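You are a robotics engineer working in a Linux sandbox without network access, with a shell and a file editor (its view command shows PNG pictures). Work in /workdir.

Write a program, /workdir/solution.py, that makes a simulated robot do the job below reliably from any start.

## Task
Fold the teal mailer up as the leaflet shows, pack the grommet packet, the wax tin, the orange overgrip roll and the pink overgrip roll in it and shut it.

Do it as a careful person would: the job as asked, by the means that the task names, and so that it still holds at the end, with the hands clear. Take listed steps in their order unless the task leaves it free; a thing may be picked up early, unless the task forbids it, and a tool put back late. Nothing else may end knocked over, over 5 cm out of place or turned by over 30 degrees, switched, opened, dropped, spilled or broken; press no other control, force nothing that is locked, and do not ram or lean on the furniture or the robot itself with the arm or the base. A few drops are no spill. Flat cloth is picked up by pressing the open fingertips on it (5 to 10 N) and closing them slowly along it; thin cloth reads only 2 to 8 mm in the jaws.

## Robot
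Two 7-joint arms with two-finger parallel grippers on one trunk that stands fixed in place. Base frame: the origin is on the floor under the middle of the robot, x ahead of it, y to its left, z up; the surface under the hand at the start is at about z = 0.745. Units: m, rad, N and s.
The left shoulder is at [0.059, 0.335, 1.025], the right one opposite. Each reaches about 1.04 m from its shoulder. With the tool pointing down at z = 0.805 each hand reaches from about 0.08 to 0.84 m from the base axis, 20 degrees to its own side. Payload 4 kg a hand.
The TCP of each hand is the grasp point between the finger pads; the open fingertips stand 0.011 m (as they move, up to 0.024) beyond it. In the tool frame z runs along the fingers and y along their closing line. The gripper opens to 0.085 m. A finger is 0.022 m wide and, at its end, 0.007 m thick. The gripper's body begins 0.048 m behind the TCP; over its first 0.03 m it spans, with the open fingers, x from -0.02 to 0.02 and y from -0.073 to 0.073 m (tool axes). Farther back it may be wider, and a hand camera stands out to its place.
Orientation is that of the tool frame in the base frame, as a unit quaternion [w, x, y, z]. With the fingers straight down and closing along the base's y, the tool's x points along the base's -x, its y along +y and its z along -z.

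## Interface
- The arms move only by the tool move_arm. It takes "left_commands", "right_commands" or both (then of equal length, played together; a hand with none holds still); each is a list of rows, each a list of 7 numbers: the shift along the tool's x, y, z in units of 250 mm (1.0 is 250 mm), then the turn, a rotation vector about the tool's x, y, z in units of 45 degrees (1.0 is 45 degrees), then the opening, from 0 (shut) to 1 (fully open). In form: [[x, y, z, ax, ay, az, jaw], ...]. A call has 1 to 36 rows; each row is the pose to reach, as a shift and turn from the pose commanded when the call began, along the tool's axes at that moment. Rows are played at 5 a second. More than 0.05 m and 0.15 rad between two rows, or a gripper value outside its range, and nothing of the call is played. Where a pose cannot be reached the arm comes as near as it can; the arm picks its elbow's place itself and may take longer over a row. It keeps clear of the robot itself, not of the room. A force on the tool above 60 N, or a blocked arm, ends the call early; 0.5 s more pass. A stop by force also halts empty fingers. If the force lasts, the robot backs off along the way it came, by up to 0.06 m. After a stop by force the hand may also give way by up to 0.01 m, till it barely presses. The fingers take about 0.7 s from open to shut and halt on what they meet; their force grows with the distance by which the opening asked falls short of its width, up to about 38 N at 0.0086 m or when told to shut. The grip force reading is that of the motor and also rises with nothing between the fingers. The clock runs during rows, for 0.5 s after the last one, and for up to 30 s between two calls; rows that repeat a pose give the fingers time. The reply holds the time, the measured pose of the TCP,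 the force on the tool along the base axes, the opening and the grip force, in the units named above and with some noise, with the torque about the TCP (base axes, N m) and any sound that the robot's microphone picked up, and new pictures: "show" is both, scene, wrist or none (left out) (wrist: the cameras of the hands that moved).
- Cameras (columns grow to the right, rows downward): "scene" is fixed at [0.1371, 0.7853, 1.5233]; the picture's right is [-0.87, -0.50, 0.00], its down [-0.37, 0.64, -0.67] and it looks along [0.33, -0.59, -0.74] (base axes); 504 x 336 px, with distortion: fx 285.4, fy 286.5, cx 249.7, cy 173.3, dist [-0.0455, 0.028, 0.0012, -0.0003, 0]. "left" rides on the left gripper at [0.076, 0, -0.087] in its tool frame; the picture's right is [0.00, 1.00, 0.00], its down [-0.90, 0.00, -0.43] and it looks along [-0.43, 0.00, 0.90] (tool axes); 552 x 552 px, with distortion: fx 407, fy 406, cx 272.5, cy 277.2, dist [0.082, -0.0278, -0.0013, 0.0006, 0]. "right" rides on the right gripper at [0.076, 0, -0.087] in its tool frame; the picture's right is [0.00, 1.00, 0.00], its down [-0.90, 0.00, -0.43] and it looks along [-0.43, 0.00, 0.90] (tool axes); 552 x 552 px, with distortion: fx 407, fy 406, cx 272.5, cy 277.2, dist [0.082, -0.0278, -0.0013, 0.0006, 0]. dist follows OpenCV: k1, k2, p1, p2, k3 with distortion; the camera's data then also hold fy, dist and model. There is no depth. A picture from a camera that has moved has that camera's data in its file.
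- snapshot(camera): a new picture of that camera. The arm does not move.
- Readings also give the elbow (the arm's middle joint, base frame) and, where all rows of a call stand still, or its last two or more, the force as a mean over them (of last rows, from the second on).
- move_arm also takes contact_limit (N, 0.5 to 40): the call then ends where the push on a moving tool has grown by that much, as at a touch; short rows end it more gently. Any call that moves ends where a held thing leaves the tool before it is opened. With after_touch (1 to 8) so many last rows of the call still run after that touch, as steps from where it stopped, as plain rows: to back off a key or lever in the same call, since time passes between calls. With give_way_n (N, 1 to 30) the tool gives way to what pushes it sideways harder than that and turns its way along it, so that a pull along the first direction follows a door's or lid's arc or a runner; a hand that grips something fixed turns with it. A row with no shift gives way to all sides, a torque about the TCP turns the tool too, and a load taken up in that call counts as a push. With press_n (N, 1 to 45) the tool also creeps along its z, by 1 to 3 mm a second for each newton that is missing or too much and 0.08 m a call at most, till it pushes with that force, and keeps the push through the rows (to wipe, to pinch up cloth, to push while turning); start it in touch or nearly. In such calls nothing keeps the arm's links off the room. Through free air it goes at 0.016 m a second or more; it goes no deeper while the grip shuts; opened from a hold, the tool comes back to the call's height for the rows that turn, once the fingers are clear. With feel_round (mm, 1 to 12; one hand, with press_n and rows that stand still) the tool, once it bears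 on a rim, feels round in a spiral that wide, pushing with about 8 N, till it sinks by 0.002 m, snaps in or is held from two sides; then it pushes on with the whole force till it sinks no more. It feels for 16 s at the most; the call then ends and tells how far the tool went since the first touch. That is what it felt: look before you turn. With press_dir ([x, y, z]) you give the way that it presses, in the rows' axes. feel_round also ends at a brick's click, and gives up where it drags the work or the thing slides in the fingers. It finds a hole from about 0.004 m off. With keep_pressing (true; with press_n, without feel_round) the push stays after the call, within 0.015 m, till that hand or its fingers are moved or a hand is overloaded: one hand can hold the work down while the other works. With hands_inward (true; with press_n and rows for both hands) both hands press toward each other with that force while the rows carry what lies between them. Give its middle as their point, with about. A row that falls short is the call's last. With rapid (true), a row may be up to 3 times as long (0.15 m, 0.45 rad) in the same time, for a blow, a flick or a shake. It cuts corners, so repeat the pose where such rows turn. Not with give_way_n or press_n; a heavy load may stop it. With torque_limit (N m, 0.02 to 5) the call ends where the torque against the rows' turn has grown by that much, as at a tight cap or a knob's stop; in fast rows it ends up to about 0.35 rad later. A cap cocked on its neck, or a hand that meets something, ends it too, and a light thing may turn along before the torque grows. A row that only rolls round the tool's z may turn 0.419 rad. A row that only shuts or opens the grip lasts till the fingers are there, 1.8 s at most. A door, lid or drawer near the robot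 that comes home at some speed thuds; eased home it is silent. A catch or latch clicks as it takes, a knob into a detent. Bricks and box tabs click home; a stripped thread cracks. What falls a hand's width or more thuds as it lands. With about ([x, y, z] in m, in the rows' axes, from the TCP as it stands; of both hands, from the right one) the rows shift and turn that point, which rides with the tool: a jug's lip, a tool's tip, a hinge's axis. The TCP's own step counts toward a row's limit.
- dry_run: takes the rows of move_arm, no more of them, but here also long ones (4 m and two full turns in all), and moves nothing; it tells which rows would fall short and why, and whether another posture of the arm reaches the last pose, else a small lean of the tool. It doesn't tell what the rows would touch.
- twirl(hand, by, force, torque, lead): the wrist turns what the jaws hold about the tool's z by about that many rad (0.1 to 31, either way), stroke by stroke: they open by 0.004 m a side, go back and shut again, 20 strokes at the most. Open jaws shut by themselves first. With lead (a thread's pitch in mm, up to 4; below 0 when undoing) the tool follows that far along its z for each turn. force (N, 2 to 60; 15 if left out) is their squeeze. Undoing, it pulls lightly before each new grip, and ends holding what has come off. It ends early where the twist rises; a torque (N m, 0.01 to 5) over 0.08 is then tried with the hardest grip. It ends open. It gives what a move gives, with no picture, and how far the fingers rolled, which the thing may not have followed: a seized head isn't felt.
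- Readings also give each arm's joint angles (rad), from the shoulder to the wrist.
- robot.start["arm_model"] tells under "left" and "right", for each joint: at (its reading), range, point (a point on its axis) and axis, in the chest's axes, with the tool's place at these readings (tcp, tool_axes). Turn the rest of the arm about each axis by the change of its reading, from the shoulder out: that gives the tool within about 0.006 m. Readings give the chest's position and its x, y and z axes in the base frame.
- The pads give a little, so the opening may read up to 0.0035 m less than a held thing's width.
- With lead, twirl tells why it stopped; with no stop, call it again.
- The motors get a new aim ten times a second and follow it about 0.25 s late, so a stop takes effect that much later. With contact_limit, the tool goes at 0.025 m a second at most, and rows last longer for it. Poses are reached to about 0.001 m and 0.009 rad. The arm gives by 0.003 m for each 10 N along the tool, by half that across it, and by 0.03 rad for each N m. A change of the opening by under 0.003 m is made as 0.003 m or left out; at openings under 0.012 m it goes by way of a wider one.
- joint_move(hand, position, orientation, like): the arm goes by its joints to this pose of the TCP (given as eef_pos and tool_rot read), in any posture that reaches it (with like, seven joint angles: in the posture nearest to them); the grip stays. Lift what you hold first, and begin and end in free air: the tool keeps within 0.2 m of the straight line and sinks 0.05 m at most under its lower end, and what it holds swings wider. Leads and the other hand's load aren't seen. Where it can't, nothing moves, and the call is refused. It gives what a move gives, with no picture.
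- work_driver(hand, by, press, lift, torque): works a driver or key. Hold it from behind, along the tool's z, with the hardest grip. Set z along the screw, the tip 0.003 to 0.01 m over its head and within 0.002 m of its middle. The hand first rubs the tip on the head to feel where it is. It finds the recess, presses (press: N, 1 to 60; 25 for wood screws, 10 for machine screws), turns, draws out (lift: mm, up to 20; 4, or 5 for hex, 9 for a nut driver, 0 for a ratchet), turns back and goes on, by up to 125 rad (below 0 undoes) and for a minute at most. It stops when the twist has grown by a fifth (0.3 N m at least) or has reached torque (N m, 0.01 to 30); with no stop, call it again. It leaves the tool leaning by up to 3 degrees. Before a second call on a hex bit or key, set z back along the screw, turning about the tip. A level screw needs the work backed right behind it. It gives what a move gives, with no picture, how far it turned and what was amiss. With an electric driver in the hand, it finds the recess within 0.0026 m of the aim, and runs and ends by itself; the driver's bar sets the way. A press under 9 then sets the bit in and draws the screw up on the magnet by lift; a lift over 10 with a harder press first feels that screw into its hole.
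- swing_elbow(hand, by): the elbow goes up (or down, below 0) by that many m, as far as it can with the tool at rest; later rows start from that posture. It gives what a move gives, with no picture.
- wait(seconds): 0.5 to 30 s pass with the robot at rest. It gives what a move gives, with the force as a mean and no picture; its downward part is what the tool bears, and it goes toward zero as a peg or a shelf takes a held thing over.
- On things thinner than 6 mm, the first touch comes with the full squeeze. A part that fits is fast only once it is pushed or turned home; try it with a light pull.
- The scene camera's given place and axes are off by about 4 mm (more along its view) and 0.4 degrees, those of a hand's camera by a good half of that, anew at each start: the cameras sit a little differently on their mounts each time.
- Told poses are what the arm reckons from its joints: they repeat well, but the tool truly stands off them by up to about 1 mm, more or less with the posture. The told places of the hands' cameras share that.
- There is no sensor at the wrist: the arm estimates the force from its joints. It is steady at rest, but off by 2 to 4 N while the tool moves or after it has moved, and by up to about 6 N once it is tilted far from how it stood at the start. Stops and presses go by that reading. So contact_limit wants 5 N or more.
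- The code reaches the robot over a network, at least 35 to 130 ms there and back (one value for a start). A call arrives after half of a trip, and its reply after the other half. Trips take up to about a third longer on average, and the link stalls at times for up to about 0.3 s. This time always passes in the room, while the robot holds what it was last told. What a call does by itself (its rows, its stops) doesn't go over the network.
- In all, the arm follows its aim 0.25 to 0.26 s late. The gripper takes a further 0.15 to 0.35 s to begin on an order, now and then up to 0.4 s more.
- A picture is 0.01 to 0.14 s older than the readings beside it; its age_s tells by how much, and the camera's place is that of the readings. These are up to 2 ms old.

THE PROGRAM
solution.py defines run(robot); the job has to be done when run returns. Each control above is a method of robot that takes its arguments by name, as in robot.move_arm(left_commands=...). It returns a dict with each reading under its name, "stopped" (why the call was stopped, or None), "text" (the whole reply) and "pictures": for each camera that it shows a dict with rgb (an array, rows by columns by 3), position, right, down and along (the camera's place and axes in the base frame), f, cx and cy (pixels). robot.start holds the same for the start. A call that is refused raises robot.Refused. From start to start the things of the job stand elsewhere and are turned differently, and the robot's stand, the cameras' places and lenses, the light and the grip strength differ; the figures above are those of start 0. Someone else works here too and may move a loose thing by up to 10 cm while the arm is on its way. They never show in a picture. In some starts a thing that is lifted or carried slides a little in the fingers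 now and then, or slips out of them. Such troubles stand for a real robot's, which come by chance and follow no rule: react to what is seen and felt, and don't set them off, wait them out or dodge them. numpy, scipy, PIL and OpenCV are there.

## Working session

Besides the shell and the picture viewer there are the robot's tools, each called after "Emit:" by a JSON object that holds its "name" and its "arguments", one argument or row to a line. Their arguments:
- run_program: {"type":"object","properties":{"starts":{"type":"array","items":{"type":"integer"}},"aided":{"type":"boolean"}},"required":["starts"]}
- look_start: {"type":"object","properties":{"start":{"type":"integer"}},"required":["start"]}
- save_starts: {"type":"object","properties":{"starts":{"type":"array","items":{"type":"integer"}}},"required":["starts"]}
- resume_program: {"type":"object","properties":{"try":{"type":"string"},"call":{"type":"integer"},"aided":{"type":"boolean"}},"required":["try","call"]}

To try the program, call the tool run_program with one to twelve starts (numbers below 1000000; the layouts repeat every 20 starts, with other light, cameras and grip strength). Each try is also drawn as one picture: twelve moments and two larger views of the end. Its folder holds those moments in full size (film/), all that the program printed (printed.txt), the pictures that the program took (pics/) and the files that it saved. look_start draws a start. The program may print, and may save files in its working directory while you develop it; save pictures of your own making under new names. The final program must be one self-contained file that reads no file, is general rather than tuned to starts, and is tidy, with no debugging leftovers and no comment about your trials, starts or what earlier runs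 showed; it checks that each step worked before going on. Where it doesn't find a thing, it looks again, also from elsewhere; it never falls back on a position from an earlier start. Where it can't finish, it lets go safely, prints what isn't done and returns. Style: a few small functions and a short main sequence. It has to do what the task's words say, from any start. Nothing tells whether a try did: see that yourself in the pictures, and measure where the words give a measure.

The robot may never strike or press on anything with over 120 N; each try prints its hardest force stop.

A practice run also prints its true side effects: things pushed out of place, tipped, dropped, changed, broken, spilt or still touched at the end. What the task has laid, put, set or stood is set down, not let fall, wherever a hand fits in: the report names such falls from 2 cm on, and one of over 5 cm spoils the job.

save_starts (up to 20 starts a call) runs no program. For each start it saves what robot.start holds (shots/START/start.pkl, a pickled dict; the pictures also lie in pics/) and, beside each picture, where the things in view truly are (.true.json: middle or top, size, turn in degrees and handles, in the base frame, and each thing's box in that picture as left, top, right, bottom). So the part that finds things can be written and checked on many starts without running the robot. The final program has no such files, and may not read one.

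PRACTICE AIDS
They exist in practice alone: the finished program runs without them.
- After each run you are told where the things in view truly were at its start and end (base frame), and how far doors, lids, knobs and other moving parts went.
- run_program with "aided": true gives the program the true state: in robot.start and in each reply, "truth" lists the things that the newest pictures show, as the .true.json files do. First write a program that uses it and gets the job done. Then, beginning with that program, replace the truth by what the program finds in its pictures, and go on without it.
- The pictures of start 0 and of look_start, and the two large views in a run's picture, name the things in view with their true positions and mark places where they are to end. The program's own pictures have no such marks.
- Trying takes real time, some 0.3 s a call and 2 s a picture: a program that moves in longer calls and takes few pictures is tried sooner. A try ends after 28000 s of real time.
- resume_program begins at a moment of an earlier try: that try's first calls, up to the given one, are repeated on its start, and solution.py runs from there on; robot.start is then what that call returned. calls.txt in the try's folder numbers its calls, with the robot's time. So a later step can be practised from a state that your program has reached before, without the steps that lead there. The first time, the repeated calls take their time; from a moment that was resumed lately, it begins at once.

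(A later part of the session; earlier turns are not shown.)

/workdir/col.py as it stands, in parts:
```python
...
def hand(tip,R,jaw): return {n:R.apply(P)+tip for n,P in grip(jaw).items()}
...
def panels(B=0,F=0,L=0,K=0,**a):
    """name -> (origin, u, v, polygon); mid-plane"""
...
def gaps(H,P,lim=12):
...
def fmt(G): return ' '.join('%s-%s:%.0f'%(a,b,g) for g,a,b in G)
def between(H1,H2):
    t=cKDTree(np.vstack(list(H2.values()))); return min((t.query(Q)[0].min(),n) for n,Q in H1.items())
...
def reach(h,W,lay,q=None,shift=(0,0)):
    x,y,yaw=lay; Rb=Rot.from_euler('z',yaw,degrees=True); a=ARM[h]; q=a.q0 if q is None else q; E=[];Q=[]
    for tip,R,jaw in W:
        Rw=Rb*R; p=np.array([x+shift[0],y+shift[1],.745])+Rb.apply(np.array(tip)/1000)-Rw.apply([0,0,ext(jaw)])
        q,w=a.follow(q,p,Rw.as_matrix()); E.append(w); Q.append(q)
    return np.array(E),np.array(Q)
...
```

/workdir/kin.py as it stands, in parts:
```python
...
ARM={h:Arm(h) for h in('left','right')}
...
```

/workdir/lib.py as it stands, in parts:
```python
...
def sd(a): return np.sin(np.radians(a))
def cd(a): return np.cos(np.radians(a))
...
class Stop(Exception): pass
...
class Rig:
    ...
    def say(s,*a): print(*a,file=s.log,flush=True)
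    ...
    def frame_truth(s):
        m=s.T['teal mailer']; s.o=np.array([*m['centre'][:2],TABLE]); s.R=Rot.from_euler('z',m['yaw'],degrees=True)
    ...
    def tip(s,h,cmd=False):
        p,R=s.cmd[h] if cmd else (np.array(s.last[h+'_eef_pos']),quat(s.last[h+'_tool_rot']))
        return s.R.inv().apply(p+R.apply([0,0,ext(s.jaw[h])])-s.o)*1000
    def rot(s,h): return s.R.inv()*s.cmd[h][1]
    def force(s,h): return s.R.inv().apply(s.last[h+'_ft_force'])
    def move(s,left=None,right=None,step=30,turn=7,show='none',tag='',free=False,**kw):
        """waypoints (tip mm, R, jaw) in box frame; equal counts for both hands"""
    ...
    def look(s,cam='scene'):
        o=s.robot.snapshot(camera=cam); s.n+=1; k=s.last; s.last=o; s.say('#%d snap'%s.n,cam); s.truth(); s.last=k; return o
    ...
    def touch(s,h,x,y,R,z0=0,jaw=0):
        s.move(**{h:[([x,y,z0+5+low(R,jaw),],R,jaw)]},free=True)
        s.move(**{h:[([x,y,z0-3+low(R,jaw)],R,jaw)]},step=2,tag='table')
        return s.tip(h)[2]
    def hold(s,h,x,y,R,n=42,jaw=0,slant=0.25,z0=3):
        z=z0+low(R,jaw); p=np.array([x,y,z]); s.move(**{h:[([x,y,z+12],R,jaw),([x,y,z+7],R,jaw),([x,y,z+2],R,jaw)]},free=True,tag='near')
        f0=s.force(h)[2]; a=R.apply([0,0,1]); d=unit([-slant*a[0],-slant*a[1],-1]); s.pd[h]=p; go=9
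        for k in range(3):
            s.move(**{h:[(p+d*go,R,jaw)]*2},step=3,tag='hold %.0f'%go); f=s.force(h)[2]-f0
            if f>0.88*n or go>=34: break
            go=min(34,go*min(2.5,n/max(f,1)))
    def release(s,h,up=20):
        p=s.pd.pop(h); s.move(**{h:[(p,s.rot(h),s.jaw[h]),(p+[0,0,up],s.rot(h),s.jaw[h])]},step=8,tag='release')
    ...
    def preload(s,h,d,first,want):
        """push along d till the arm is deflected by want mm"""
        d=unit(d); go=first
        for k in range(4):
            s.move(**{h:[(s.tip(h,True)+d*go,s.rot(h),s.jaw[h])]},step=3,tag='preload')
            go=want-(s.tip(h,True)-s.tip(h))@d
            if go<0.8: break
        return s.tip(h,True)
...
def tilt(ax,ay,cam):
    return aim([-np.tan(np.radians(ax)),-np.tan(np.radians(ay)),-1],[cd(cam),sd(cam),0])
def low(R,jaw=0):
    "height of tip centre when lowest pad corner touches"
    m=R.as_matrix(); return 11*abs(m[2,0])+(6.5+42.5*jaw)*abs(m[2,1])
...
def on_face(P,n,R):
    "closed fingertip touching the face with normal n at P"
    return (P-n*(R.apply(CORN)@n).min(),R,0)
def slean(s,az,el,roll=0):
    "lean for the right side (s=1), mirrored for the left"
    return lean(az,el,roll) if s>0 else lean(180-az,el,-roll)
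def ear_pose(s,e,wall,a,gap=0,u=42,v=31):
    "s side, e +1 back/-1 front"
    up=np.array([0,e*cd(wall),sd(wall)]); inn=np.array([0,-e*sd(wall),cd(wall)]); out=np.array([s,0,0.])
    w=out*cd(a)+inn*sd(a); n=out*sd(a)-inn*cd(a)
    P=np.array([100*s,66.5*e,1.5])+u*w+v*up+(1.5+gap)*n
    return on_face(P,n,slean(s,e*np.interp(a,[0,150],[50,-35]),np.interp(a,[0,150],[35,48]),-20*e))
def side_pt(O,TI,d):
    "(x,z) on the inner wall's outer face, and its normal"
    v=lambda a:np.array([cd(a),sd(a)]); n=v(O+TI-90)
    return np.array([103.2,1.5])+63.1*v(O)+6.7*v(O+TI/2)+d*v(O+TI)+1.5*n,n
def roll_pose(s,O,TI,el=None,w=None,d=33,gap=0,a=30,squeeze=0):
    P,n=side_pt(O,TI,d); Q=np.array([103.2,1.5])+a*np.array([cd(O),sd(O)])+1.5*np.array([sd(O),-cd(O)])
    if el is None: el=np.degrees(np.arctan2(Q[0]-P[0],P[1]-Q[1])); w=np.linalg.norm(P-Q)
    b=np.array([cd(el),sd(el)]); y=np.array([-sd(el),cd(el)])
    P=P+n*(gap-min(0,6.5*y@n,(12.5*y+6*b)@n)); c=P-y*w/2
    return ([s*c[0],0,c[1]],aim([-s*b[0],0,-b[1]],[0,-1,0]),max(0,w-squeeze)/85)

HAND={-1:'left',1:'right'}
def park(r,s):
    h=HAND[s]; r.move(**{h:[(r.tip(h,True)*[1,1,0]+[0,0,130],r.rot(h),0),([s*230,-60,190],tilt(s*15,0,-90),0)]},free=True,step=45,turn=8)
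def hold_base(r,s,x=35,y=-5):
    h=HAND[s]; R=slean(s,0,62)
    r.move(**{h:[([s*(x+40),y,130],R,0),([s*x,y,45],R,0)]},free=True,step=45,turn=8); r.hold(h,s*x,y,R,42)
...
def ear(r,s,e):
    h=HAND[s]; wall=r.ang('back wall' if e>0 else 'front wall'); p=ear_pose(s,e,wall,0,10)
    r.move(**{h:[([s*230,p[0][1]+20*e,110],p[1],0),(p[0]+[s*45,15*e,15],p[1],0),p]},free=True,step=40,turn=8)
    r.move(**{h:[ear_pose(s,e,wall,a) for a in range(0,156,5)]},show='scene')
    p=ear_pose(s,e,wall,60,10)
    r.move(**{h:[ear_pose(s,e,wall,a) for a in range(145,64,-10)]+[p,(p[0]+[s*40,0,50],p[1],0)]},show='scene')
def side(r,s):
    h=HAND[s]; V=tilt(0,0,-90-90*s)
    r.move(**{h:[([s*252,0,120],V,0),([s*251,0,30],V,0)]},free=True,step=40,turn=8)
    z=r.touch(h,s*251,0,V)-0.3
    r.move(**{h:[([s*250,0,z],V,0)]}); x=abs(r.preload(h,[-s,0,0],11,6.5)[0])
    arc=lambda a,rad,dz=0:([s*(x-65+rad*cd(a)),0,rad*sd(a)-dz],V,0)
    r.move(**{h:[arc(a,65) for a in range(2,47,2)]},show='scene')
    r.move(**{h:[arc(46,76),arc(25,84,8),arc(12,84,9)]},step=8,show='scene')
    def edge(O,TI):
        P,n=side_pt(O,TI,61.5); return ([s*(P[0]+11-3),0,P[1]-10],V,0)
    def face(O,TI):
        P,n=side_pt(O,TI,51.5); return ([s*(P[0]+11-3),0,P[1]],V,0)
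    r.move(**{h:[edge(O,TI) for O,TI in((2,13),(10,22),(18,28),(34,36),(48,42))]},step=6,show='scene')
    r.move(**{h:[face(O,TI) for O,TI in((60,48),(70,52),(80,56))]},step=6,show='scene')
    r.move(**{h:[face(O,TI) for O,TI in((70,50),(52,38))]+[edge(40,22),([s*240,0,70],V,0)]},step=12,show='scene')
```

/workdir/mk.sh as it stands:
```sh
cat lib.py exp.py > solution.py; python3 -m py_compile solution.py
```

```bash
cd /workdir && ./lg 70 | cut -c1-200
```

```text
  ([0.457, 0.203, -92.0, 0) B=62.1 F=0.7 lW=4.7 lbe=-1.1
#1 L[-199.9 19.3 149.9] d[0.1 -0.7 -0.1] a0.5 F[-1 -1 -3] R[19.3 -100 130.4] d[-0.7 -0 0.4] a0.2 F[-0 -1 -0] 
#2 L[16.1 19.1 45.9] d[1.1 -0.9 0.9] a0.2 F[-0 -2 -2] R[29.3 -143.9 30] d[-0.7 0.1 -0] a0.3 F[0 1 0] 
#3 R[29.8 -144.5 4.6] d[-0.2 -0.5 -0.4] a0.3 F[-1 -0 1] 
#5 R[30.2 -142.8 0.8] d[0.2 0.2 0.2] a0.2 F[-1 -2 2] 
#7 hold 9 L[14.3 19.2 8.8] d[0.6 -0.8 8.4] a0.5 F[-1 -5 18] 
#8 hold 21 L[14.3 19.2 8.7] d[2.3 -0.8 20.3] a1.1 F[-2 -9 43] 
#9 preload R[30.2 -139.6 0.9] d[0.2 -10.6 0.3] a1.0 F[0 -13 3] hold[-2 -8 42] 
#10 R[29.3 -120.7 43.9] d[-0.7 -8.9 1.1] a0.8 F[2 -10 3] hold[-0 -6 41]   ([0.459, 0.203, -92.0, 0) B=62.1 F=44.8 L=0.7 lbe=-1.1 rbe=-1.1
#11 R[30.2 -144.9 12.4] d[0.2 -0.2 0.7] a0.1 F[-1 -1 0] hold[-0 -6 42]   ([0.459, 0.203, -92.0, 0) B=62.1 F=17.7 L=0.7 lbe=-1.1 rbe=-1.1
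#12 R[29.4 -83.2 55.9] d[-0.6 -1.8 0.3] a0.3 F[0 -5 2] hold[-1 -5 41]   ([0.459, 0.203, -92.0, 0) B=61.7 F=83.7 L=0.7 lO=0.8 lbe=-1.1 rbe=-1.1
#13 R[29.4 -33.2 38] d[-0.6 -5.5 3.8] a0.5 F[1 -10 7] hold[-1 -5 41]   ([0.459, 0.203, -92.0, 0) B=61.7 F=141.0 L=0.7 lbe=-1.1 lfe=-11.1 rbe=-1.1 rfe=-11.1
#14 R[30.6 -118.2 32.5] d[0.6 0.2 0.1] a0.2 F[-0 1 0] hold[-0 -5 41]   ([0.459, 0.203, -92.0, 0) B=61.7 F=71.1 L=0.7 lbe=-1.1 lfe=-0.7 rbe=-1.1 rfe=-0.7
#15 release L[14.6 19.9 29.8] d[-0.4 -0.1 0.5] a0.3 F[-0 -1 -4] 
#16 snap scene  ([0.459, 0.203, -92.0, 0) B=61.6 F=71.1 L=0.7 lbe=-1.1 lfe=-0.7 rbe=-1.1 rfe=-0.7
#17 L[-34.9 -5.5 44.9] d[0.1 -0.5 -0.1] a0.3 F[-1 -4 -2] 
#19 hold 9 L[-35.1 -5 7.5] d[0.9 -0 8.3] a0.5 F[1 -6 17] 
#20 hold 20 L[-35.3 -5 7.3] d[2.1 0 19.1] a0.8 F[1 -11 41] 
#21 R[176.4 -118.2 90] d[34.4 -19.8 66.7] a44.5 F[-2 -2 -2] hold[1 -11 41] right hand out of reach, approached as far as the arm can: row 16 (row 16: joint 4 at its end (1 is at the shoulder); short b
```

```bash
cd /workdir && python3 - <<'EOF'
s=open('lib.py').read()
s=s.replace("    return on_face(P,n,slean(s,e*np","    if e<0: return on_face(P,n,tilt(15*s,np.interp(a,[0,150],[-27,-6]),-90))\n    return on_face(P,n,slean(s,e*np")
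s=s.replace("r.move(**{h:[([s*230,p[0][1]+20*e,110],p[1],0),(p[0]+[s*45,15*e,15],p[1],0),p]},free=True,step=40,turn=8)",
"""W=[([s*215,p[0][1],110],p[1],0),(p[0]+[s*45,15*e,15],p[1],0),p] if e>0 else [(p[0]+[0,-30,60],p[1],0),p]
    r.move(**{h:W},free=True,step=40,turn=8)""")
open('lib.py','w').write(s)
EOF
cat > exp.py <<'EOF'
def main(robot):
    r=Rig(robot); r.frame_truth()
    hold_base(r,-1); ear(r,1,-1); ear(r,1,1); park(r,1); r.release('left'); park(r,-1); r.look(); r.frame_truth()
    hold_base(r,1); ear(r,-1,-1); ear(r,-1,1); r.release('right'); r.look(); r.frame_truth(); r.hold('right',35,-5,slean(1,0,62))
    side(r,-1); r.release('right'); r.look()
EOF
sh mk.sh; cat > t1.py <<'EOF'
from col import *
from lib import *
for s in(1,-1):
  W=[([s*140,-130,100],tilt(0,0,-90),0)]+[ear_pose(s,-1,71,a) for a in(0,75,150,60)]+[([s*215,100,110],ear_pose(s,1,62,0)[1],0)]+[ear_pose(s,1,62,a) for a in(0,75,150,60)]
  V=tilt(0,0,-90-90*s); W+=[([s*252,0,120],V,0),([s*250,0,0],V,0),([s*100,0,110],V,0),roll_pose(s,35,18,40,10),roll_pose(s,90,75),roll_pose(s,90,180)]
  for y in(.2,.33):
    E,Q=reach(HAND[s],W,(.47,y,-90)); a=ARM[HAND[s]]; print(s,y,(E*1000).round(),np.minimum(Q-a.lim[:,0],a.lim[:,1]-Q).min(0).round(2))
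for a in(0,30,60,90,120,145):
    print(a,fmt(gaps(hand(*ear_pose(1,-1,71,a)),panels(B=62,F=71,rfe=a),14)))
EOF
python3 t1.py; cat runs/026_start11/calls.txt | sed -n 47,54p
```

```text
1 0.2 [ 0.  0.  0.  0.  0.  0. 11.  0.  0.  0.  0.  0.  0.  0.  0.  0.] [1.42 0.56 2.11 0.01 0.33 0.   1.14]
1 0.33 [ 0.  0.  0.  0.  0. 34. 60.  0.  0.  0.  0.  0.  0.  0.  0.  0.] [1.85 0.18 0.   0.   0.7  0.12 0.85]
-1 0.2 [ 0. 39.  0.  0.  0. 73. 25.  0.  0.  0.  0.  0.  0.  0.  0.  0.] [1.77 0.43 1.37 0.   1.77 0.   0.  ]
-1 0.33 [  0.   0.   0.   0.   0. 135.  76.   0.   0.   0.   0.   0.   0.   0.
   0.   0.] [1.44 0.31 1.   0.15 1.55 0.   0.  ]
0 pad-rfe:0 back-rfe:1
30 back-rfe:0 pad-rfe:1
60 back-rfe:0 pad-rfe:4
90 back-rfe:0 pad-rfe:4
120 back-rfe:0 pad-rfe:2
145 back-rfe:0 pad-rfe:0
47 97.5 s move_arm
48 99.3 s move_arm
49 99.4 s snapshot
50 101.4 s move_arm
51 102.6 s move_arm
52 104.2 s move_arm
53 105.8 s move_arm
54 109.7 s move_arm
```

```bash
cd /workdir && python3 - <<'EOF'
s=open('lib.py').read()
s=s.replace("    if e<0: return on_face(P,n,tilt(15*s,np.interp(a,[0,150],[-27,-6]),-90))\n","")
s=s.replace("slean(s,e*np.interp(a,[0,150],[50,-35]),np.interp(a,[0,150],[35,48]),-20*e))","slean(s,e*np.interp(a,[0,40,150],[10,5,-30]),np.interp(a,[0,150],[38,50]),e*np.interp(a,[0,60],[-20,0])))")
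s=s.replace("""W=[([s*215,p[0][1],110],p[1],0),(p[0]+[s*45,15*e,15],p[1],0),p] if e>0 else [(p[0]+[0,-30,60],p[1],0),p]""","""W=[([s*195,p[0][1]*.8,100],p[1],0),(p[0]+[s*40,8*e,15],p[1],0),p]""")
s=s.replace("p=ear_pose(s,e,wall,0,10)","p=ear_pose(s,e,wall,0,12)")
open('lib.py','w').write(s)
EOF
sed -i 's/ear(r,1,-1); ear(r,1,1)/ear(r,1,1); ear(r,1,-1)/; s/ear(r,-1,-1); ear(r,-1,1)/ear(r,-1,1); ear(r,-1,-1)/' exp.py; sh mk.sh; cat > t1.py <<'EOF'
from col import *
from lib import *
for s in(1,-1):
  W=[([s*140,-130,100],tilt(0,0,-90),0)]+[([s*195,80,100],ear_pose(s,1,62,0)[1],0)]+[ear_pose(s,1,62,a) for a in(0,75,150,60)]+[([s*195,-80,100],ear_pose(s,-1,71,0)[1],0)]+[ear_pose(s,-1,71,a) for a in(0,75,150,60)]
  V=tilt(0,0,-90-90*s); W+=[([s*252,0,120],V,0),([s*250,0,0],V,0),([s*100,0,110],V,0),roll_pose(s,35,18,40,10),roll_pose(s,90,75),roll_pose(s,90,180)]
  for y in(.2,.33):
    E,Q=reach(HAND[s],W,(.45,y,-90)); a=ARM[HAND[s]]; print(s,y,(E*1000).round(),np.minimum(Q-a.lim[:,0],a.lim[:,1]-Q).min(0).round(2))
for e,w in((1,62),(-1,71)):
  for a,g in((0,12),(0,0),(30,0),(60,0),(90,0),(120,0),(145,0)):
    print(a,fmt(gaps(hand(*ear_pose(1,e,w,a,g)),panels(B=62,F=71,**({'rbe':a} if e>0 else {'rbe':72,'rfe':a})),14)))
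EOF
python3 t1.py
```

```text
1 0.2 [0. 0. 0. 0. 0. 0. 0. 0. 0. 0. 0. 0. 0. 0. 0. 0. 0.] [2.14 0.75 1.82 0.13 2.25 0.91 0.56]
1 0.33 [0. 0. 0. 0. 0. 0. 0. 0. 0. 0. 0. 0. 0. 0. 0. 0. 0.] [2.04 0.86 1.9  0.32 2.28 0.58 0.66]
-1 0.2 [0. 0. 0. 0. 0. 0. 0. 0. 0. 0. 0. 0. 0. 0. 0. 0. 0.] [1.6  0.41 1.36 0.21 1.77 0.58 0.15]
-1 0.33 [0. 0. 0. 0. 0. 0. 0. 0. 0. 0. 0. 0. 0. 0. 0. 0. 0.] [1.48 0.32 1.06 0.31 1.67 0.16 0.04]
0 pad-table:5 back-table:8 back-rbe:8 pad-rbe:12 link-rbe:12
0 back-rbe:0 pad-rbe:0 pad-table:10 link-rbe:13 back-table:13
30 back-rbe:0 pad-rbe:2
60 pad-rbe:0 back-rbe:1
90 pad-rbe:0 back-rbe:4
120 pad-rbe:0 back-rbe:5
145 pad-rbe:0 back-rbe:3
0 back-rfe:11 pad-table:11
0 back-rfe:0 pad-rfe:3
30 back-rfe:0 pad-rfe:2
60 pad-rfe:0 back-rfe:1
90 pad-rfe:0 back-rfe:4
120 pad-rfe:0 back-rfe:4
145 pad-rfe:0 back-rfe:3
```

Emit:
{"name": "resume_program", "arguments": {
  "try": "026_start11",
  "call": 49,
  "aided": true
}}

```text
start 11: the program ran to its end; ended at 107 s after 5 calls; force stops 1, the hardest at 60 N; side effects: ml box is still touched; ml box front is still touched; picture: runs/027_start11/film.png
truly, at the start (base frame, m): teal mailer middle [0.457, 0.202, 0.746], turned -92.0 degrees; grommet packet middle [0.446, -0.135, 0.765], turned 1.0 degrees; teal mailer inside top [0.461, 0.201, 0.748], turned -92.0 degrees; wax tin middle [0.529, -0.139, 0.764], turned -3.0 degrees; orange overgrip roll middle [0.441, -0.235, 0.767], turned -3.0 degrees; pink overgrip roll middle [0.525, -0.239, 0.767], turned 17.0 degrees; order board middle [0.485, -0.185, 0.749], turned -3.0 degrees; teal mailer back wall middle [0.555, 0.197, 0.746], turned to -0.0 degrees (shut 90.0, open 0.0); teal mailer left outer wall middle [0.462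, 0.336, 0.746], turned to 0.0 degrees (shut 90.0, open 0.0); teal mailer left back ear middle [0.559, 0.327, 0.746], turned to 0.0 degrees (shut 90.0, open 0.0); teal mailer front wall middle [0.359, 0.206, 0.746], turned to 0.0 degrees (shut 90.0, open 0.0); teal mailer left wall top middle [0.464, 0.371, 0.746], turned to 0.0 degrees (shut 90.0, open 0.0); teal mailer lid middle [0.651, 0.193, 0.746], turned to 0.0 degrees (shut 90.0, open 0.0); teal mailer left front ear middle [0.365, 0.335, 0.746], turned to -0.0 degrees (shut 90.0, open 0.0); teal mailer right outer wall middle [0.451, 0.067, 0.746], turned to 0.0 degrees (shut 90.0, open 0.0); teal mailer right back ear middle [0.548, 0.068, 0.746], turned to 0.0 degrees (shut 90.0, open 0.0)
truly, at the end (base frame, m): teal mailer middle [0.481, 0.2, 0.746], turned -80.0 degrees; grommet packet middle [0.446, -0.135, 0.765], turned 1.0 degrees; teal mailer inside top [0.485, 0.201, 0.748], turned -80.0 degrees; wax tin middle [0.529, -0.139, 0.764], turned -3.0 degrees; orange overgrip roll middle [0.441, -0.235, 0.767], turned -3.0 degrees; pink overgrip roll middle [0.525, -0.239, 0.767], turned 17.0 degrees; teal mailer front wall middle [0.41, 0.188, 0.777], turned to 79.5 degrees (shut 90.0, open 0.0); teal mailer right front ear middle [0.431, 0.06, 0.776], turned to -0.7 degrees (shut 90.0, open 0.0); teal mailer left outer wall middle [0.459, 0.333, 0.747], turned to 0.1 degrees (shut 90.0, open 0.0); teal mailer left front ear middle [0.388, 0.316, 0.776], turned to -0.7 degrees (shut 90.0, open 0.0); teal mailer back wall middle [0.563, 0.214, 0.773], turned to 57.7 degrees (shut 90.0, open 0.0); teal mailer left wall top middle [0.453, 0.368, 0.747], turned to -0.1 degrees (shut 90.0, open 0.0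); teal mailer left back ear middle [0.541, 0.342, 0.772], turned to -1.1 degrees (shut 90.0, open 0.0); teal mailer right outer wall middle [0.504, 0.067, 0.747], turned to 0.0 degrees (shut 90.0, open 0.0); teal mailer left inner wall middle [0.447, 0.402, 0.747], turned to -0.0 degrees (shut 90.0, open 0.0); teal mailer right wall top middle [0.509, 0.033, 0.747], turned to -0.1 degrees (shut 90.0, open 0.0)
truly, parts that move: teal mailer back wall turns from 90 (shut) to 0 (open) degrees: -0 at the start, -0 to 62.1 on the way, 57.7 at the end; teal mailer left outer wall turns from 90 (shut) to 0 (open) degrees: 0 at the start, 0 to 0.8 on the way, 0.1 at the end; teal mailer left back ear turns from 90 (shut) to 0 (open) degrees: 0 at the start, -1.1 to 0 on the way, -1.1 at the end; teal mailer front wall turns from 90 (shut) to 0 (open) degrees: 0 at the start, 0 to 141 on the way, 79.5 at the end; teal mailer left wall top turns from 90 (shut) to 0 (open) degrees: 0 at the start, -0.1 to 0 on the way, -0.1 at the end; teal mailer lid turns from 90 (shut) to 0 (open) degrees: 0 at the start, 0 to 0.7 on the way, 0.7 at the end; teal mailer left front ear turns from 90 (shut) to 0 (open) degrees: -0 at the start, -11.1 to 0.1 on the way, -0.7 at the end; teal mailer right outer wall turns from 90 (shut) to 0 (open) degrees: 0 at the start, 0 to 0 on the way, 0 at the end
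STOP
```

```bash
cd /workdir && ./lg 70 | cut -c1-210 | grep -e '(' -e reach -e preload -e stop
```

```text
  ([0.459, 0.203, -92.0, 0) B=61.6 F=71.1 L=0.7 lbe=-1.1 lfe=-0.7 rbe=-1.1 rfe=-0.7
#5 R[81.9 -56.9 52.2] d[-60.1 -164.6 37.7] a57.6 F[4 4 0] hold[0 0 -0] stopped in row 5 (left hand): the force on the tool passed its limit at 60 N (the readings are from after the stop); the commanded pose is 
```

```bash
cd /workdir && sed -i 's/    hold_base(r,-1); ear(r,1,1)/    park(r,1); hold_base(r,-1); ear(r,1,1)/' exp.py && sh mk.sh && cat exp.py
```

```text
def main(robot):
    r=Rig(robot); r.frame_truth()
    park(r,1); hold_base(r,-1); ear(r,1,1); ear(r,1,-1); park(r,1); r.release('left'); park(r,-1); r.look(); r.frame_truth()
    hold_base(r,1); ear(r,-1,1); ear(r,-1,-1); r.release('right'); r.look(); r.frame_truth(); r.hold('right',35,-5,slean(1,0,62))
    side(r,-1); r.release('right'); r.look()
```

Emit:
{"name": "resume_program", "arguments": {
  "try": "026_start11",
  "call": 49,
  "aided": true
}}

```text
start 11: the program ran to its end; ended at 219 s after 44 calls; force stops 0; side effects: none; picture: runs/028_start11/film.png
truly, at the start (base frame, m): teal mailer middle [0.457, 0.202, 0.746], turned -92.0 degrees; grommet packet middle [0.446, -0.135, 0.765], turned 1.0 degrees; teal mailer inside top [0.461, 0.201, 0.748], turned -92.0 degrees; wax tin middle [0.529, -0.139, 0.764], turned -3.0 degrees; orange overgrip roll middle [0.441, -0.235, 0.767], turned -3.0 degrees; pink overgrip roll middle [0.525, -0.239, 0.767], turned 17.0 degrees; order board middle [0.485, -0.185, 0.749], turned -3.0 degrees; teal mailer back wall middle [0.555, 0.197, 0.746], turned to -0.0 degrees (shut 90.0, open 0.0); teal mailer left outer wall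 middle [0.462, 0.336, 0.746], turned to 0.0 degrees (shut 90.0, open 0.0); teal mailer left back ear middle [0.559, 0.327, 0.746], turned to 0.0 degrees (shut 90.0, open 0.0); teal mailer front wall middle [0.359, 0.206, 0.746], turned to 0.0 degrees (shut 90.0, open 0.0); teal mailer left wall top middle [0.464, 0.371, 0.746], turned to 0.0 degrees (shut 90.0, open 0.0); teal mailer lid middle [0.651, 0.193, 0.746], turned to 0.0 degrees (shut 90.0, open 0.0); teal mailer left front ear middle [0.365, 0.335, 0.746], turned to -0.0 degrees (shut 90.0, open 0.0); teal mailer right outer wall middle [0.451, 0.067, 0.746], turned to 0.0 degrees (shut 90.0, open 0.0); teal mailer right back ear middle [0.548, 0.068, 0.746], turned to 0.0 degrees (shut 90.0, open 0.0)
truly, at the end (base frame, m): teal mailer middle [0.461, 0.204, 0.746], turned -92.0 degrees; grommet packet middle [0.446, -0.135, 0.765], turned 1.0 degrees; teal mailer inside top [0.465, 0.204, 0.748], turned -92.0 degrees; wax tin middle [0.529, -0.139, 0.764], turned -3.0 degrees; teal mailer left inner wall middle [0.467, 0.373, 0.822], turned to 15.8 degrees (shut 90.0, open 0.0); teal mailer right front ear middle [0.402, 0.098, 0.787], turned to 74.6 degrees (shut 90.0, open 0.0); teal mailer front wall middle [0.38, 0.207, 0.774], turned to 61.0 degrees (shut 90.0, open 0.0); teal mailer right back ear middle [0.522, 0.094, 0.788], turned to 74.5 degrees (shut 90.0, open 0.0); teal mailer left wall top middle [0.466, 0.356, 0.792], turned to 3.0 degrees (shut 90.0, open 0.0); teal mailer right outer wall middle [0.457, 0.069, 0.747], turned to 0.1 degrees (shut 90.0, open 0.0); teal mailer back wall middle [0.548, 0.201, 0.771], turned to 49.3 degrees (shut 90.0, open 0.0); teal mailer right wall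 top middle [0.455, 0.034, 0.747], turned to -0.0 degrees (shut 90.0, open 0.0); teal mailer left outer wall middle [0.465, 0.331, 0.768], turned to 42.9 degrees (shut 90.0, open 0.0); teal mailer left front ear middle [0.409, 0.312, 0.787], turned to 78.8 degrees (shut 90.0, open 0.0); teal mailer left back ear middle [0.529, 0.307, 0.789], turned to 79.4 degrees (shut 90.0, open 0.0); teal mailer right inner wall middle [0.454, 0.0, 0.747], turned to -0.0 degrees (shut 90.0, open 0.0)
truly, parts that move: teal mailer back wall turns from 90 (shut) to 0 (open) degrees: -0 at the start, -0 to 61.6 on the way, 49.3 at the end; teal mailer left outer wall turns from 90 (shut) to 0 (open) degrees: 0 at the start, 0 to 91.7 on the way, 42.9 at the end; teal mailer left back ear turns from 90 (shut) to 0 (open) degrees: 0 at the start, -1.1 to 150.2 on the way, 79.4 at the end; teal mailer front wall turns from 90 (shut) to 0 (open) degrees: 0 at the start, 0 to 71.1 on the way, 61 at the end; teal mailer left wall top turns from 90 (shut) to 0 (open) degrees: 0 at the start, -0.1 to 14.8 on the way, 3 at the end; teal mailer lid turns from 90 (shut) to 0 (open) degrees: 0 at the start, 0 to 0.7 on the way, 0.5 at the end; teal mailer left front ear turns from 90 (shut) to 0 (open) degrees: -0 at the start, -0.7 to 155.2 on the way, 78.8 at the end; teal mailer right outer wall turns from 90 (shut) to 0 (open) degrees: 0 at the start, 0 to 0.1 on the way, 0.1 at the end
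```

```bash
cd /workdir && ./lg 70 | cut -c1-210 | grep -e '(' -e reach -e preload -e stop
```

```text
  ([0.459, 0.203, -92.0, 0) B=61.6 F=71.1 L=0.7 rbe=-1.1 rfe=-0.7
#7 R[64.6 58.6 40.6] d[-0.8 -0.6 -0.1] a0.2 F[-1 -2 -1] hold[-0 -10 46]   ([0.459, 0.203, -92.0, 0) B=53.3 F=71.1 lbe=-1.1 lfe=-0.7 rbe=147.4
#8 R[181 58.7 90.5] d[0.3 -0.6 -0.2] a0.3 F[-1 -2 -1] hold[-0 -10 46]   ([0.459, 0.203, -92.0, 0) B=52.4 F=71.0 lbe=-1.1 lfe=-0.7 rbe=74.7
#10 R[66.1 -51.9 40] d[0.2 -0.3 0.6] a0.2 F[-1 -0 -2] hold[-0 -10 45]   ([0.459, 0.203, -92.0, 0) B=52.4 F=60.6 lbe=-1.1 rbe=74.7 rfe=146.5
#11 R[180.3 -52.9 89.1] d[-0.1 -0.1 0.1] a0.1 F[-0 -1 -1] hold[-0 -9 45]   ([0.46, 0.203, -92.0, 0) B=52.4 F=60.0 lbe=-1.1 rbe=74.6 rfe=74.7
#15 snap scene  ([0.46, 0.203, -92.0, 0) lW=4.6 rbe=74.6 rfe=74.7
#22 L[-65.1 66.2 40.8] d[-0.5 -0.6 0.4] a0.1 F[1 -3 -1] hold[9 -12 42]   ([0.46, 0.203, -92.0, 0) B=49.5 F=60.0 lW=4.6 lbe=150.2 rbe=74.6 rfe=74.7
#23 L[-182 66.1 91.7] d[-1 0.4 0.4] a0.3 F[-0 -2 -4] hold[9 -11 42]   ([0.46, 0.203, -92.0, 0) B=49.1 F=60.0 lW=4.6 lbe=79.4 rbe=74.6 rfe=74.7
#25 L[-65.3 -60.3 40.8] d[-0.1 0.3 0] a0.2 F[-2 -2 -1] hold[8 -10 42]   ([0.46, 0.204, -92.0, 0) B=49.1 F=62.1 lbe=79.4 lfe=155.2 rbe=74.6 rfe=74.7
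#26 L[-181.2 -60.1 91] d[-0.4 0.3 0.2] a0.2 F[-0 -4 -3] hold[8 -10 42]   ([0.461, 0.204, -92.0, 0) B=49.1 F=60.8 lbe=79.4 lfe=78.8 rbe=74.6 rfe=74.7
#28 snap scene  ([0.46, 0.203, -92.0, 0) B=49.2 F=60.8 lbe=79.3 lfe=78.8 rbe=74.6 rfe=74.6
#37 preload L[-245.8 0.2 0.1] d[-6.8 0.2 0.5] a0.9 F[-10 0 -1] hold[11 -11 42] 
#38 L[-222.8 0 48.4] d[-3.6 0 1.6] a0.4 F[-6 -1 2] hold[10 -10 42]   ([0.461, 0.204, -92.0, 0) B=49.2 F=60.8 lI=37.3 lT=14.8 lbe=79.3 lfe=78.8 rbe=74.6 rfe=74.6
#39 L[-256.3 0.4 8.6] d[-0.1 0.4 0.1] a0.3 F[-1 0 1] hold[10 -10 42]   ([0.461, 0.204, -92.0, 0) B=49.2 F=60.8 lI=14.5 lT=1.7 lbe=79.3 lfe=78.8 rbe=74.6 rfe=74.6
#40 L[-157.6 0.2 106.6] d[-0.3 0.2 0.4] a0.3 F[-2 1 -2] hold[10 -10 42]   ([0.461, 0.204, -92.0, 0) B=49.2 F=60.8 lI=31.1 lO=49.6 lT=12.5 lW=4.5 lbe=79.3 lfe=78.8 rbe=74.6 rfe=74.6
#41 L[-84.4 0.6 107.4] d[-0.3 0.6 0.5] a0.2 F[-1 -1 -0] hold[9 -9 41]   ([0.461, 0.204, -92.0, 0) B=49.3 F=61.0 lI=27.4 lO=91.7 lW=4.5 lbe=96.8 lfe=94.3 rbe=74.6 rfe=74.6
#42 L[-240.4 0.1 70] d[-0.4 0.1 -0] a0.3 F[0 0 -0] hold[9 -10 42]   ([0.461, 0.204, -92.0, 0) B=49.3 F=61.0 lI=15.8 lO=43.1 lT=3.1 lbe=79.4 lfe=78.8 rbe=74.6 rfe=74.6
#44 snap scene  ([0.461, 0.204, -92.0, 0) B=49.3 F=61.0 lI=15.8 lO=42.9 lT=3.0 lbe=79.4 lfe=78.8 rbe=74.5 rfe=74.6
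```

```bash
cd /workdir
cat >> lib.py <<'EOF'
def roll(r,s,show='scene'):
    h=HAND[s]; p=roll_pose(s,43,19,42,8,gap=14)
    r.move(**{h:[([s*260,0,110],p[1],p[2]),(p[0]+np.array([s*30,0,12]),p[1],p[2]),p]},free=True,step=30,turn=8)
    r.move(**{h:[roll_pose(s,*a) for a in((43,19,42,8),(60,26,40,25),(76,36,37,45),(88,50,33,62),(90,66))]},step=6,turn=3,show=show)
    for a,b in((66,95),(95,125),(125,150),(150,170),(170,180)):
        r.move(**{h:[roll_pose(s,90,t,squeeze=2) for t in np.linspace(a,b,8)[1:]]},step=6,turn=3,show=show); r.say('   w %.1f'%(r.last[h+'_grip_width']*1000),r.last[h+'_grip_force'])
    p=roll_pose(s,90,180)
    r.move(**{h:[(p[0],p[1],0)]*3},show=show); r.say('   w %.1f'%(r.last[h+'_grip_width']*1000),r.last[h+'_grip_force'])
    r.move(**{h:[(p[0],p[1],.25)]*3},show=show)
    r.move(**{h:[(p[0]+np.array([0,0,70]),p[1],.25)]},show='both')
EOF
cat > exp.py <<'EOF'
def main(robot):
    r=Rig(robot); r.frame_truth()
    r.hold('right',35,-5,slean(1,0,62))
    roll(r,-1); r.release('right'); r.look()
EOF
sh mk.sh; tail -2 runs/028_start11/calls.txt
```

```text
92 219.1 s move_arm
93 219.2 s snapshot
```

Emit:
{"name": "resume_program", "arguments": {
  "try": "028_start11",
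  "call": 93,
  "aided": true
}}

```text
start 11: the program ran to its end; ended at 242 s after 10 calls; force stops 1, the hardest at 63 N; side effects: ml box is still touched; ml box left side is still touched; ml box left roll is still touched; ml box left inner is still touched; picture: runs/029_start11/film.png
truly, at the start (base frame, m): teal mailer middle [0.457, 0.202, 0.746], turned -92.0 degrees; grommet packet middle [0.446, -0.135, 0.765], turned 1.0 degrees; teal mailer inside top [0.461, 0.201, 0.748], turned -92.0 degrees; wax tin middle [0.529, -0.139, 0.764], turned -3.0 degrees; orange overgrip roll middle [0.441, -0.235, 0.767], turned -3.0 degrees; pink overgrip roll middle [0.525, -0.239, 0.767], turned 17.0 degrees; order board middle [0.485, -0.185, 0.749], turned -3.0 degrees; teal mailer back wall middle [0.555, 0.197, 0.746], turned to -0.0 degrees (shut 90.0, open 0.0); teal mailer left outer wall middle [0.462, 0.336, 0.746], turned to 0.0 degrees (shut 90.0, open 0.0); teal mailer left back ear middle [0.559, 0.327, 0.746], turned to 0.0 degrees (shut 90.0, open 0.0); teal mailer front wall middle [0.359, 0.206, 0.746], turned to 0.0 degrees (shut 90.0, open 0.0); teal mailer left wall top middle [0.464, 0.371, 0.746], turned to 0.0 degrees (shut 90.0, open 0.0); teal mailer lid middle [0.651, 0.193, 0.746], turned to 0.0 degrees (shut 90.0, open 0.0); teal mailer left front ear middle [0.365, 0.335, 0.746], turned to -0.0 degrees (shut 90.0, open 0.0); teal mailer right outer wall middle [0.451, 0.067, 0.746], turned to 0.0 degrees (shut 90.0, open 0.0); teal mailer right back ear middle [0.548, 0.068, 0.746], turned to 0.0 degrees (shut 90.0, open 0.0)
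truly, at the end (base frame, m): teal mailer middle [0.462, 0.205, 0.746], turned -92.0 degrees; grommet packet middle [0.446, -0.135, 0.765], turned 1.0 degrees; teal mailer inside top [0.466, 0.205, 0.748], turned -92.0 degrees; wax tin middle [0.529, -0.139, 0.764], turned -3.0 degrees; teal mailer left inner wall middle [0.464, 0.25, 0.809], turned to 57.6 degrees (shut 90.0, open 0.0); teal mailer left outer wall middle [0.466, 0.296, 0.776], turned to 111.4 degrees (shut 90.0, open 0.0); teal mailer right front ear middle [0.399, 0.099, 0.788], turned to 74.5 degrees (shut 90.0, open 0.0); teal mailer left back ear middle [0.534, 0.278, 0.782], turned to 143.1 degrees (shut 90.0, open 0.0); teal mailer left front ear middle [0.396, 0.283, 0.781], turned to 144.3 degrees (shut 90.0, open 0.0); teal mailer front wall middle [0.378, 0.208, 0.772], turned to 55.4 degrees (shut 90.0, open 0.0); teal mailer right back ear middle [0.519, 0.095, 0.788], turned to 74.5 degrees (shut 90.0, open 0.0); teal mailer right outer wall middle [0.458, 0.07, 0.747], turned to 0.1 degrees (shut 90.0, open 0.0); teal mailer back wall middle [0.547, 0.202, 0.772], turned to 54.4 degrees (shut 90.0, open 0.0); teal mailer right wall top middle [0.456, 0.035, 0.747], turned to -0.0 degrees (shut 90.0, open 0.0); teal mailer left lid wing middle [0.607, 0.315, 0.853], turned to 4.5 degrees (shut 90.0, open 0.0); teal mailer right inner wall middle [0.455, 0.001, 0.747], turned to -0.0 degrees (shut 90.0, open 0.0)
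truly, parts that move: teal mailer back wall turns from 90 (shut) to 0 (open) degrees: -0 at the start, -0 to 61.6 on the way, 54.4 at the end; teal mailer left outer wall turns from 90 (shut) to 0 (open) degrees: 0 at the start, 0 to 111.4 on the way, 111.4 at the end; teal mailer left back ear turns from 90 (shut) to 0 (open) degrees: 0 at the start, 0 to 143.1 on the way, 143.1 at the end; teal mailer front wall turns from 90 (shut) to 0 (open) degrees: 0 at the start, 0 to 71.1 on the way, 55.4 at the end; teal mailer left wall top turns from 90 (shut) to 0 (open) degrees: 0 at the start, 0 to 3 on the way, 3 at the end; teal mailer lid turns from 90 (shut) to 0 (open) degrees: 0 at the start, 0 to 0.7 on the way, 0.2 at the end; teal mailer left front ear turns from 90 (shut) to 0 (open) degrees: -0 at the start, -0 to 144.3 on the way, 144.3 at the end; teal mailer right outer wall turns from 90 (shut) to 0 (open) degrees: 0 at the start, 0 to 0.1 on the way, 0.1 at the end
STOP
```

```bash
cd /workdir && ./lg 70 | cut -c1-260 | grep -e '(' -e reach -e preload -e stop
```

```text
  ([0.461, 0.204, -92.0, 0) B=49.3 F=61.0 lI=15.8 lO=42.9 lT=3.0 lbe=79.4 lfe=78.8 rbe=74.5 rfe=74.6
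#6 L[-87.1 -0.2 61.2] d[0.2 -0.2 2.9] a0.6 F[-2 -2 3] hold[8 -9 40]   ([0.462, 0.205, -92.0, 0) B=49.9 F=61.5 lI=30.9 lO=99.5 lW=4.5 lbe=107.8 lfe=109.5 rbe=74.5 rfe=74.6
#7 L[-82.3 -0.1 55.6] d[2.7 -0.1 6] a1.1 F[2 -3 9] hold[8 -9 40]   ([0.462, 0.205, -92.0, 0) B=53.1 F=61.7 lI=46.3 lW=4.5 lfe=121.5 rbe=74.5 rfe=74.6  w 53.1 6.7
#8 L[-76.1 0.3 57.4] d[10.9 0.3 16.6] a3.0 F[14 -4 30] hold[7 -8 40]   ([0.462, 0.205, -92.0, 0) B=56.2 F=59.0 lI=53.5 lW=4.5 lfe=135.6 rbe=74.5 rfe=74.6  w 42.9 16.7
#9 L[-72.7 0.5 60.5] d[19.1 0.5 25.5] a4.5 F[24 -8 47] hold[5 -8 38]   ([0.462, 0.205, -92.0, 0) B=57.8 F=57.1 lI=57.8 lW=4.5 lfe=135.1 rbe=74.5 rfe=74.6  w 31.7 23.1
#10 L[-72.4 1.4 63.2] d[24.6 1.4 30.9] a11.4 F[0 -3 6] hold[1 -2 3] stopped in row 4 (left hand): the force on the tool passed its limit at 63 N (the readings are from after the stop); the commanded pose is now the measured one 
```

```bash
cd /workdir
cat > t1.py <<'EOF'
from col import *
from lib import *
s=-1
def push(TI,t):
    P,n=side_pt(0,TI,52); return on_face(np.array([s*P[0],0,P[1]]),np.array([s*n[0],0,n[1]]),tilt(s*t,0,0))
for az,el,roll in((0,45,-60),(-10,42,-55),(-10,50,-50),(-15,40,-40),(0,38,-50),(-20,45,-30),(0,45,-90)):
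    R=slean(-s,az,el,roll); H=hand([s*124,0,3+low(R)],R,0)
    print(az,el,roll,fmt(gaps(H,panels(B=62,F=71,lT=48,lI=92),20)),[(TI,t,between(H,hand(*push(TI,t)))) for TI,t in((90,0),(140,10),(140,25))].__repr__().replace('np.float64',''))
    for y in(.2,.33):
      for ss in(1,-1):
        R=slean(-ss,az,el,roll); h=HAND[-ss]; E,Q=reach(h,[([ss*124,0,10],R,0)],(.45,y,-90)); print('   ',h,y,(E*1000).round(),end='')
    print()
EOF
python3 t1.py | sed 's/\(\.[0-9]\)[0-9]*/\1/g'
```

```text
0 45 -60 pad-lO:0 back-lO:1 pad-table:3 back-table:4 back-lI:7 pad-lI:12 link-lI:16 link-base:16 link-table:19 [(90, 0, ((32.6), 'wrist')), (140, 10, ((6.5), 'wrist')), (140, 25, ((9.5), 'back'))]
    left 0.2 [0.]    right 0.2 [0.]    left 0.3 [0.]    right 0.3 [0.]
-10 42 -55 pad-lO:0 back-lO:1 pad-table:3 back-table:4 back-lI:8 pad-lI:11 link-F:14 link-base:14 link-lI:17 link-table:17 [(90, 0, ((37.7), 'wrist')), (140, 10, ((10.1), 'back')), (140, 25, ((10.1), 'back'))]
    left 0.2 [0.]    right 0.2 [0.]    left 0.3 [0.]    right 0.3 [0.]
-10 50 -50 pad-lO:0 back-lO:2 pad-table:3 back-lI:5 back-table:5 pad-lI:8 link-lI:12 link-F:16 [(90, 0, ((12.4), 'wrist')), (140, 10, ((1.2), 'wrist')), (140, 25, ((6.9), 'back'))]
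    left 0.2 [0.]    right 0.2 [0.]    left 0.3 [0.]    right 0.3 [0.]
-15 40 -40 pad-lO:0 back-lO:1 pad-table:3 link-F:3 back-table:4 back-lI:9 pad-lI:11 link-base:15 link-lI:18 link-table:18 [(90, 0, ((30.1), 'wrist')), (140, 10, ((11.1), 'back')), (140, 25, ((11.1), 'back'))]
    left 0.2 [0.]    right 0.2 [0.]    left 0.3 [0.]    right 0.3 [0.]
0 38 -50 pad-lO:0 back-lO:1 pad-table:3 back-table:4 back-lI:8 link-base:11 pad-lI:12 link-table:14 link-lI:20 [(90, 0, ((42.6), 'wrist')), (140, 10, ((11.3), 'back')), (140, 25, ((11.4), 'back'))]
    left 0.2 [0.]    right 0.2 [0.]    left 0.3 [0.]    right 0.3 [0.]
-20 45 -30 pad-lO:0 link-F:2 back-lO:3 pad-table:3 back-table:6 back-lI:9 pad-lI:9 link-lI:14 link-lfe:19 [(90, 0, ((11.3), 'wrist')), (140, 10, ((0.3), 'wrist')), (140, 25, ((10.7), 'back'))]
    left 0.2 [0.]    right 0.2 [0.]    left 0.3 [0.]    right 0.3 [0.]
0 45 -90 back-lO:0 pad-lO:0 back-table:3 pad-table:3 cam-F:13 back-lI:13 link-base:14 link-lI:15 link-table:17 pad-lI:19 [(90, 0, ((46.4), 'body')), (140, 10, ((10.1), 'link')), (140, 25, ((11.3), 'link'))]
    left 0.2 [0.]    right 0.2 [0.]    left 0.3 [0.]    right 0.3 [0.]
```

```bash
cd /workdir && python3 - <<'EOF'
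s=open('lib.py').read()
s=s.replace("6.7*v(O+TI/2)","6.7*v(O+np.interp(TI,[0,130,180],[0,45,85]))")
a=s.index('def side(r,s):'); 
s=s[:a]+'''
def precrease(r,s):
    h=HAND[s]; o=HAND[-s]; V=tilt(0,0,-90-90*s); R=slean(-s,0,42,-65)
    r.move(**{h:[([s*252,0,120],V,0),([s*251,0,30],V,0)],o:[([-s*20,0,130],R,0),([s*122,0,45],R,0)]},free=True,step=40,turn=8)
    z=r.touch(h,s*251,0,V)-0.3
    r.move(**{h:[([s*250,0,z],V,0)]}); r.hold(o,s*122,0,R,35); x=abs(r.preload(h,[-s,0,0],10,6.5)[0])
    arc=lambda a,rad,dz=0:([s*(x-65+rad*cd(a)),0,rad*sd(a)-dz],V,0)
    r.move(**{h:[arc(a,65) for a in range(2,47,2)]},show='scene')
    r.move(**{h:[arc(46,76),arc(25,84,8),arc(12,84,9)]},step=8,show='scene')
    def edge(TI):
        P,n=side_pt(0,TI,61.5); return ([s*(P[0]+11-3),0,P[1]-10],V,0)
    def face(TI,gap=-2):
        P,n=side_pt(0,TI,52); return on_face(np.array([s*(P[0]+gap*n[0]),0,P[1]+gap*n[1]]),np.array([s*n[0],0,n[1]]),tilt(s*min(20,max(0,TI-88)/1.5),0,-90-90*s))
    r.move(**{h:[edge(TI) for TI in range(15,86,5)]},step=6,show='scene')
    r.move(**{h:[face(TI) for TI in range(92,141,6)]},step=6,show='scene')
    r.move(**{h:[face(TI) for TI in range(130,79,-10)]+[edge(60),([s*250,0,60],V,0)]},step=12,show='scene')
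    r.release(o)
    r.move(**{h:[([s*250,-30,150],tilt(s*15,0,-90),0)],o:[([-s*20,0,130],R,0)]},free=True,step=40,turn=8)
def roll(r,s,show='scene'):
    h=HAND[s]; p=roll_pose(s,0,64,38,0,gap=14,d=38)
    r.move(**{h:[([s*260,0,110],p[1],p[2]),(p[0]+np.array([s*25,0,12]),p[1],p[2]),p]},free=True,step=30,turn=8)
    r.move(**{h:[roll_pose(s,*a,d=38) for a in((0,64,38,0),(15,74,38,12),(30,80,38,25),(45,84,36,40),(58,88,34,52))]},step=6,turn=3,show=show)
    P=[(72,96),(78,108),(84,125),(89,150),(90,170),(90,180)]
    r.move(**{h:[roll_pose(s,*P[0],d=38)]},step=5,turn=3,show=show)
    for a,b in zip(P,P[1:]):
        r.move(**{h:[roll_pose(s,*t,squeeze=2,d=38) for t in np.linspace(a,b,5)[1:]]},step=6,turn=3,show=show); r.say('   w %.1f'%(r.last[h+'_grip_width']*1000),r.last[h+'_grip_force'])
        if r.force(h)[2]>30: raise Stop()
    p=roll_pose(s,90,180,d=38); p=(p[0],tilt(0,0,-90))
    r.move(**{h:[(p[0],p[1],0)]*3},show=show); r.say('   w %.1f'%(r.last[h+'_grip_width']*1000),r.last[h+'_grip_force'])
    r.move(**{h:[(p[0],p[1],.25)]*3},show=show)
    r.move(**{h:[(p[0]+np.array([0,0,70]),p[1],.25)]},show='both')
'''
s=s.replace("def ear_pose(s,e,wall,a,gap=0,u=42,v=31):\n","def ear_pose(s,e,wall,a,gap=0):\n    u=np.interp(a,[0,90],[42,48]); v=np.interp(a,[0,90],[31,20])\n")
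s=s.replace("for a in range(0,156,5)]},show='scene')","for a in range(0,139,6)]},show='scene')").replace("range(145,64,-10)]+[p,","range(125,64,-10)]+[p,").replace("p=ear_pose(s,e,wall,60,10)","p=ear_pose(s,e,wall,55,10)")
s=s.replace("[0,0,130],r.rot(h),0),([s*230","[0,0,max(130,r.tip(h)[2])],r.rot(h),0),([s*230")
open('lib.py','w').write(s)
EOF
cat > exp.py <<'EOF'
def main(robot):
    r=Rig(robot); r.frame_truth()
    park(r,1); precrease(r,1); r.look(); r.frame_truth(); precrease(r,-1);  r.look(); r.frame_truth()
    park(r,1); hold_base(r,-1); ear(r,1,1); ear(r,1,-1); park(r,1); r.release('left'); park(r,-1); r.look(); r.frame_truth()
    hold_base(r,1); ear(r,-1,1); ear(r,-1,-1); r.release('right'); r.look(); r.frame_truth(); r.hold('right',35,-5,slean(1,0,62))
    roll(r,-1); r.release('right'); r.look()
EOF
sh mk.sh; cat > t1.py <<'EOF'
from col import *
from lib import *
for e,w in((1,62),(-1,71)):
  for a,g in((0,12),(0,0),(30,0),(60,0),(55,10),(90,0),(138,0)):
    print(a,fmt(gaps(hand(*ear_pose(1,e,w,a,g)),panels(B=62,F=71,rT=20,rI=44,**({'rbe':a} if e>0 else {'rbe':72,'rfe':a})),14)))
EOF
python3 t1.py
```

```text
0 pad-table:5 back-table:8 back-rbe:8 link-rI:9 pad-rbe:12 link-rbe:12
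0 back-rbe:0 link-rI:0 pad-rbe:0 pad-table:10 link-rbe:13 back-table:13
30 link-rI:-11 back-rbe:0 pad-rbe:2 link2-rI:2 back-rI:7 pad-rI:13 palm-rI:13
60 pad-rbe:0 back-rbe:1 link2-rI:8 link-rI:14
55 link-rI:2 link2-rI:3 pad-rbe:10 back-rbe:10 back-rI:12 pad-rI:13
90 pad-rbe:0 back-rbe:4
138 pad-rbe:0 back-rbe:4
0 link-rI:6 back-rfe:11 pad-table:11
0 link-rI:-1 back-rfe:0 pad-rfe:3
30 link-rI:-11 back-rfe:0 link2-rI:1 pad-rfe:2 back-rI:6 pad-rI:10 palm-rI:13
60 pad-rfe:0 back-rfe:1 link2-rI:6 link-rI:11 palm-rI:12
55 link-rI:1 link2-rI:1 pad-rfe:10 back-rfe:10 back-rI:11 pad-rI:12 palm-rI:13
90 pad-rfe:0 back-rfe:4
138 pad-rfe:0 back-rfe:3
```

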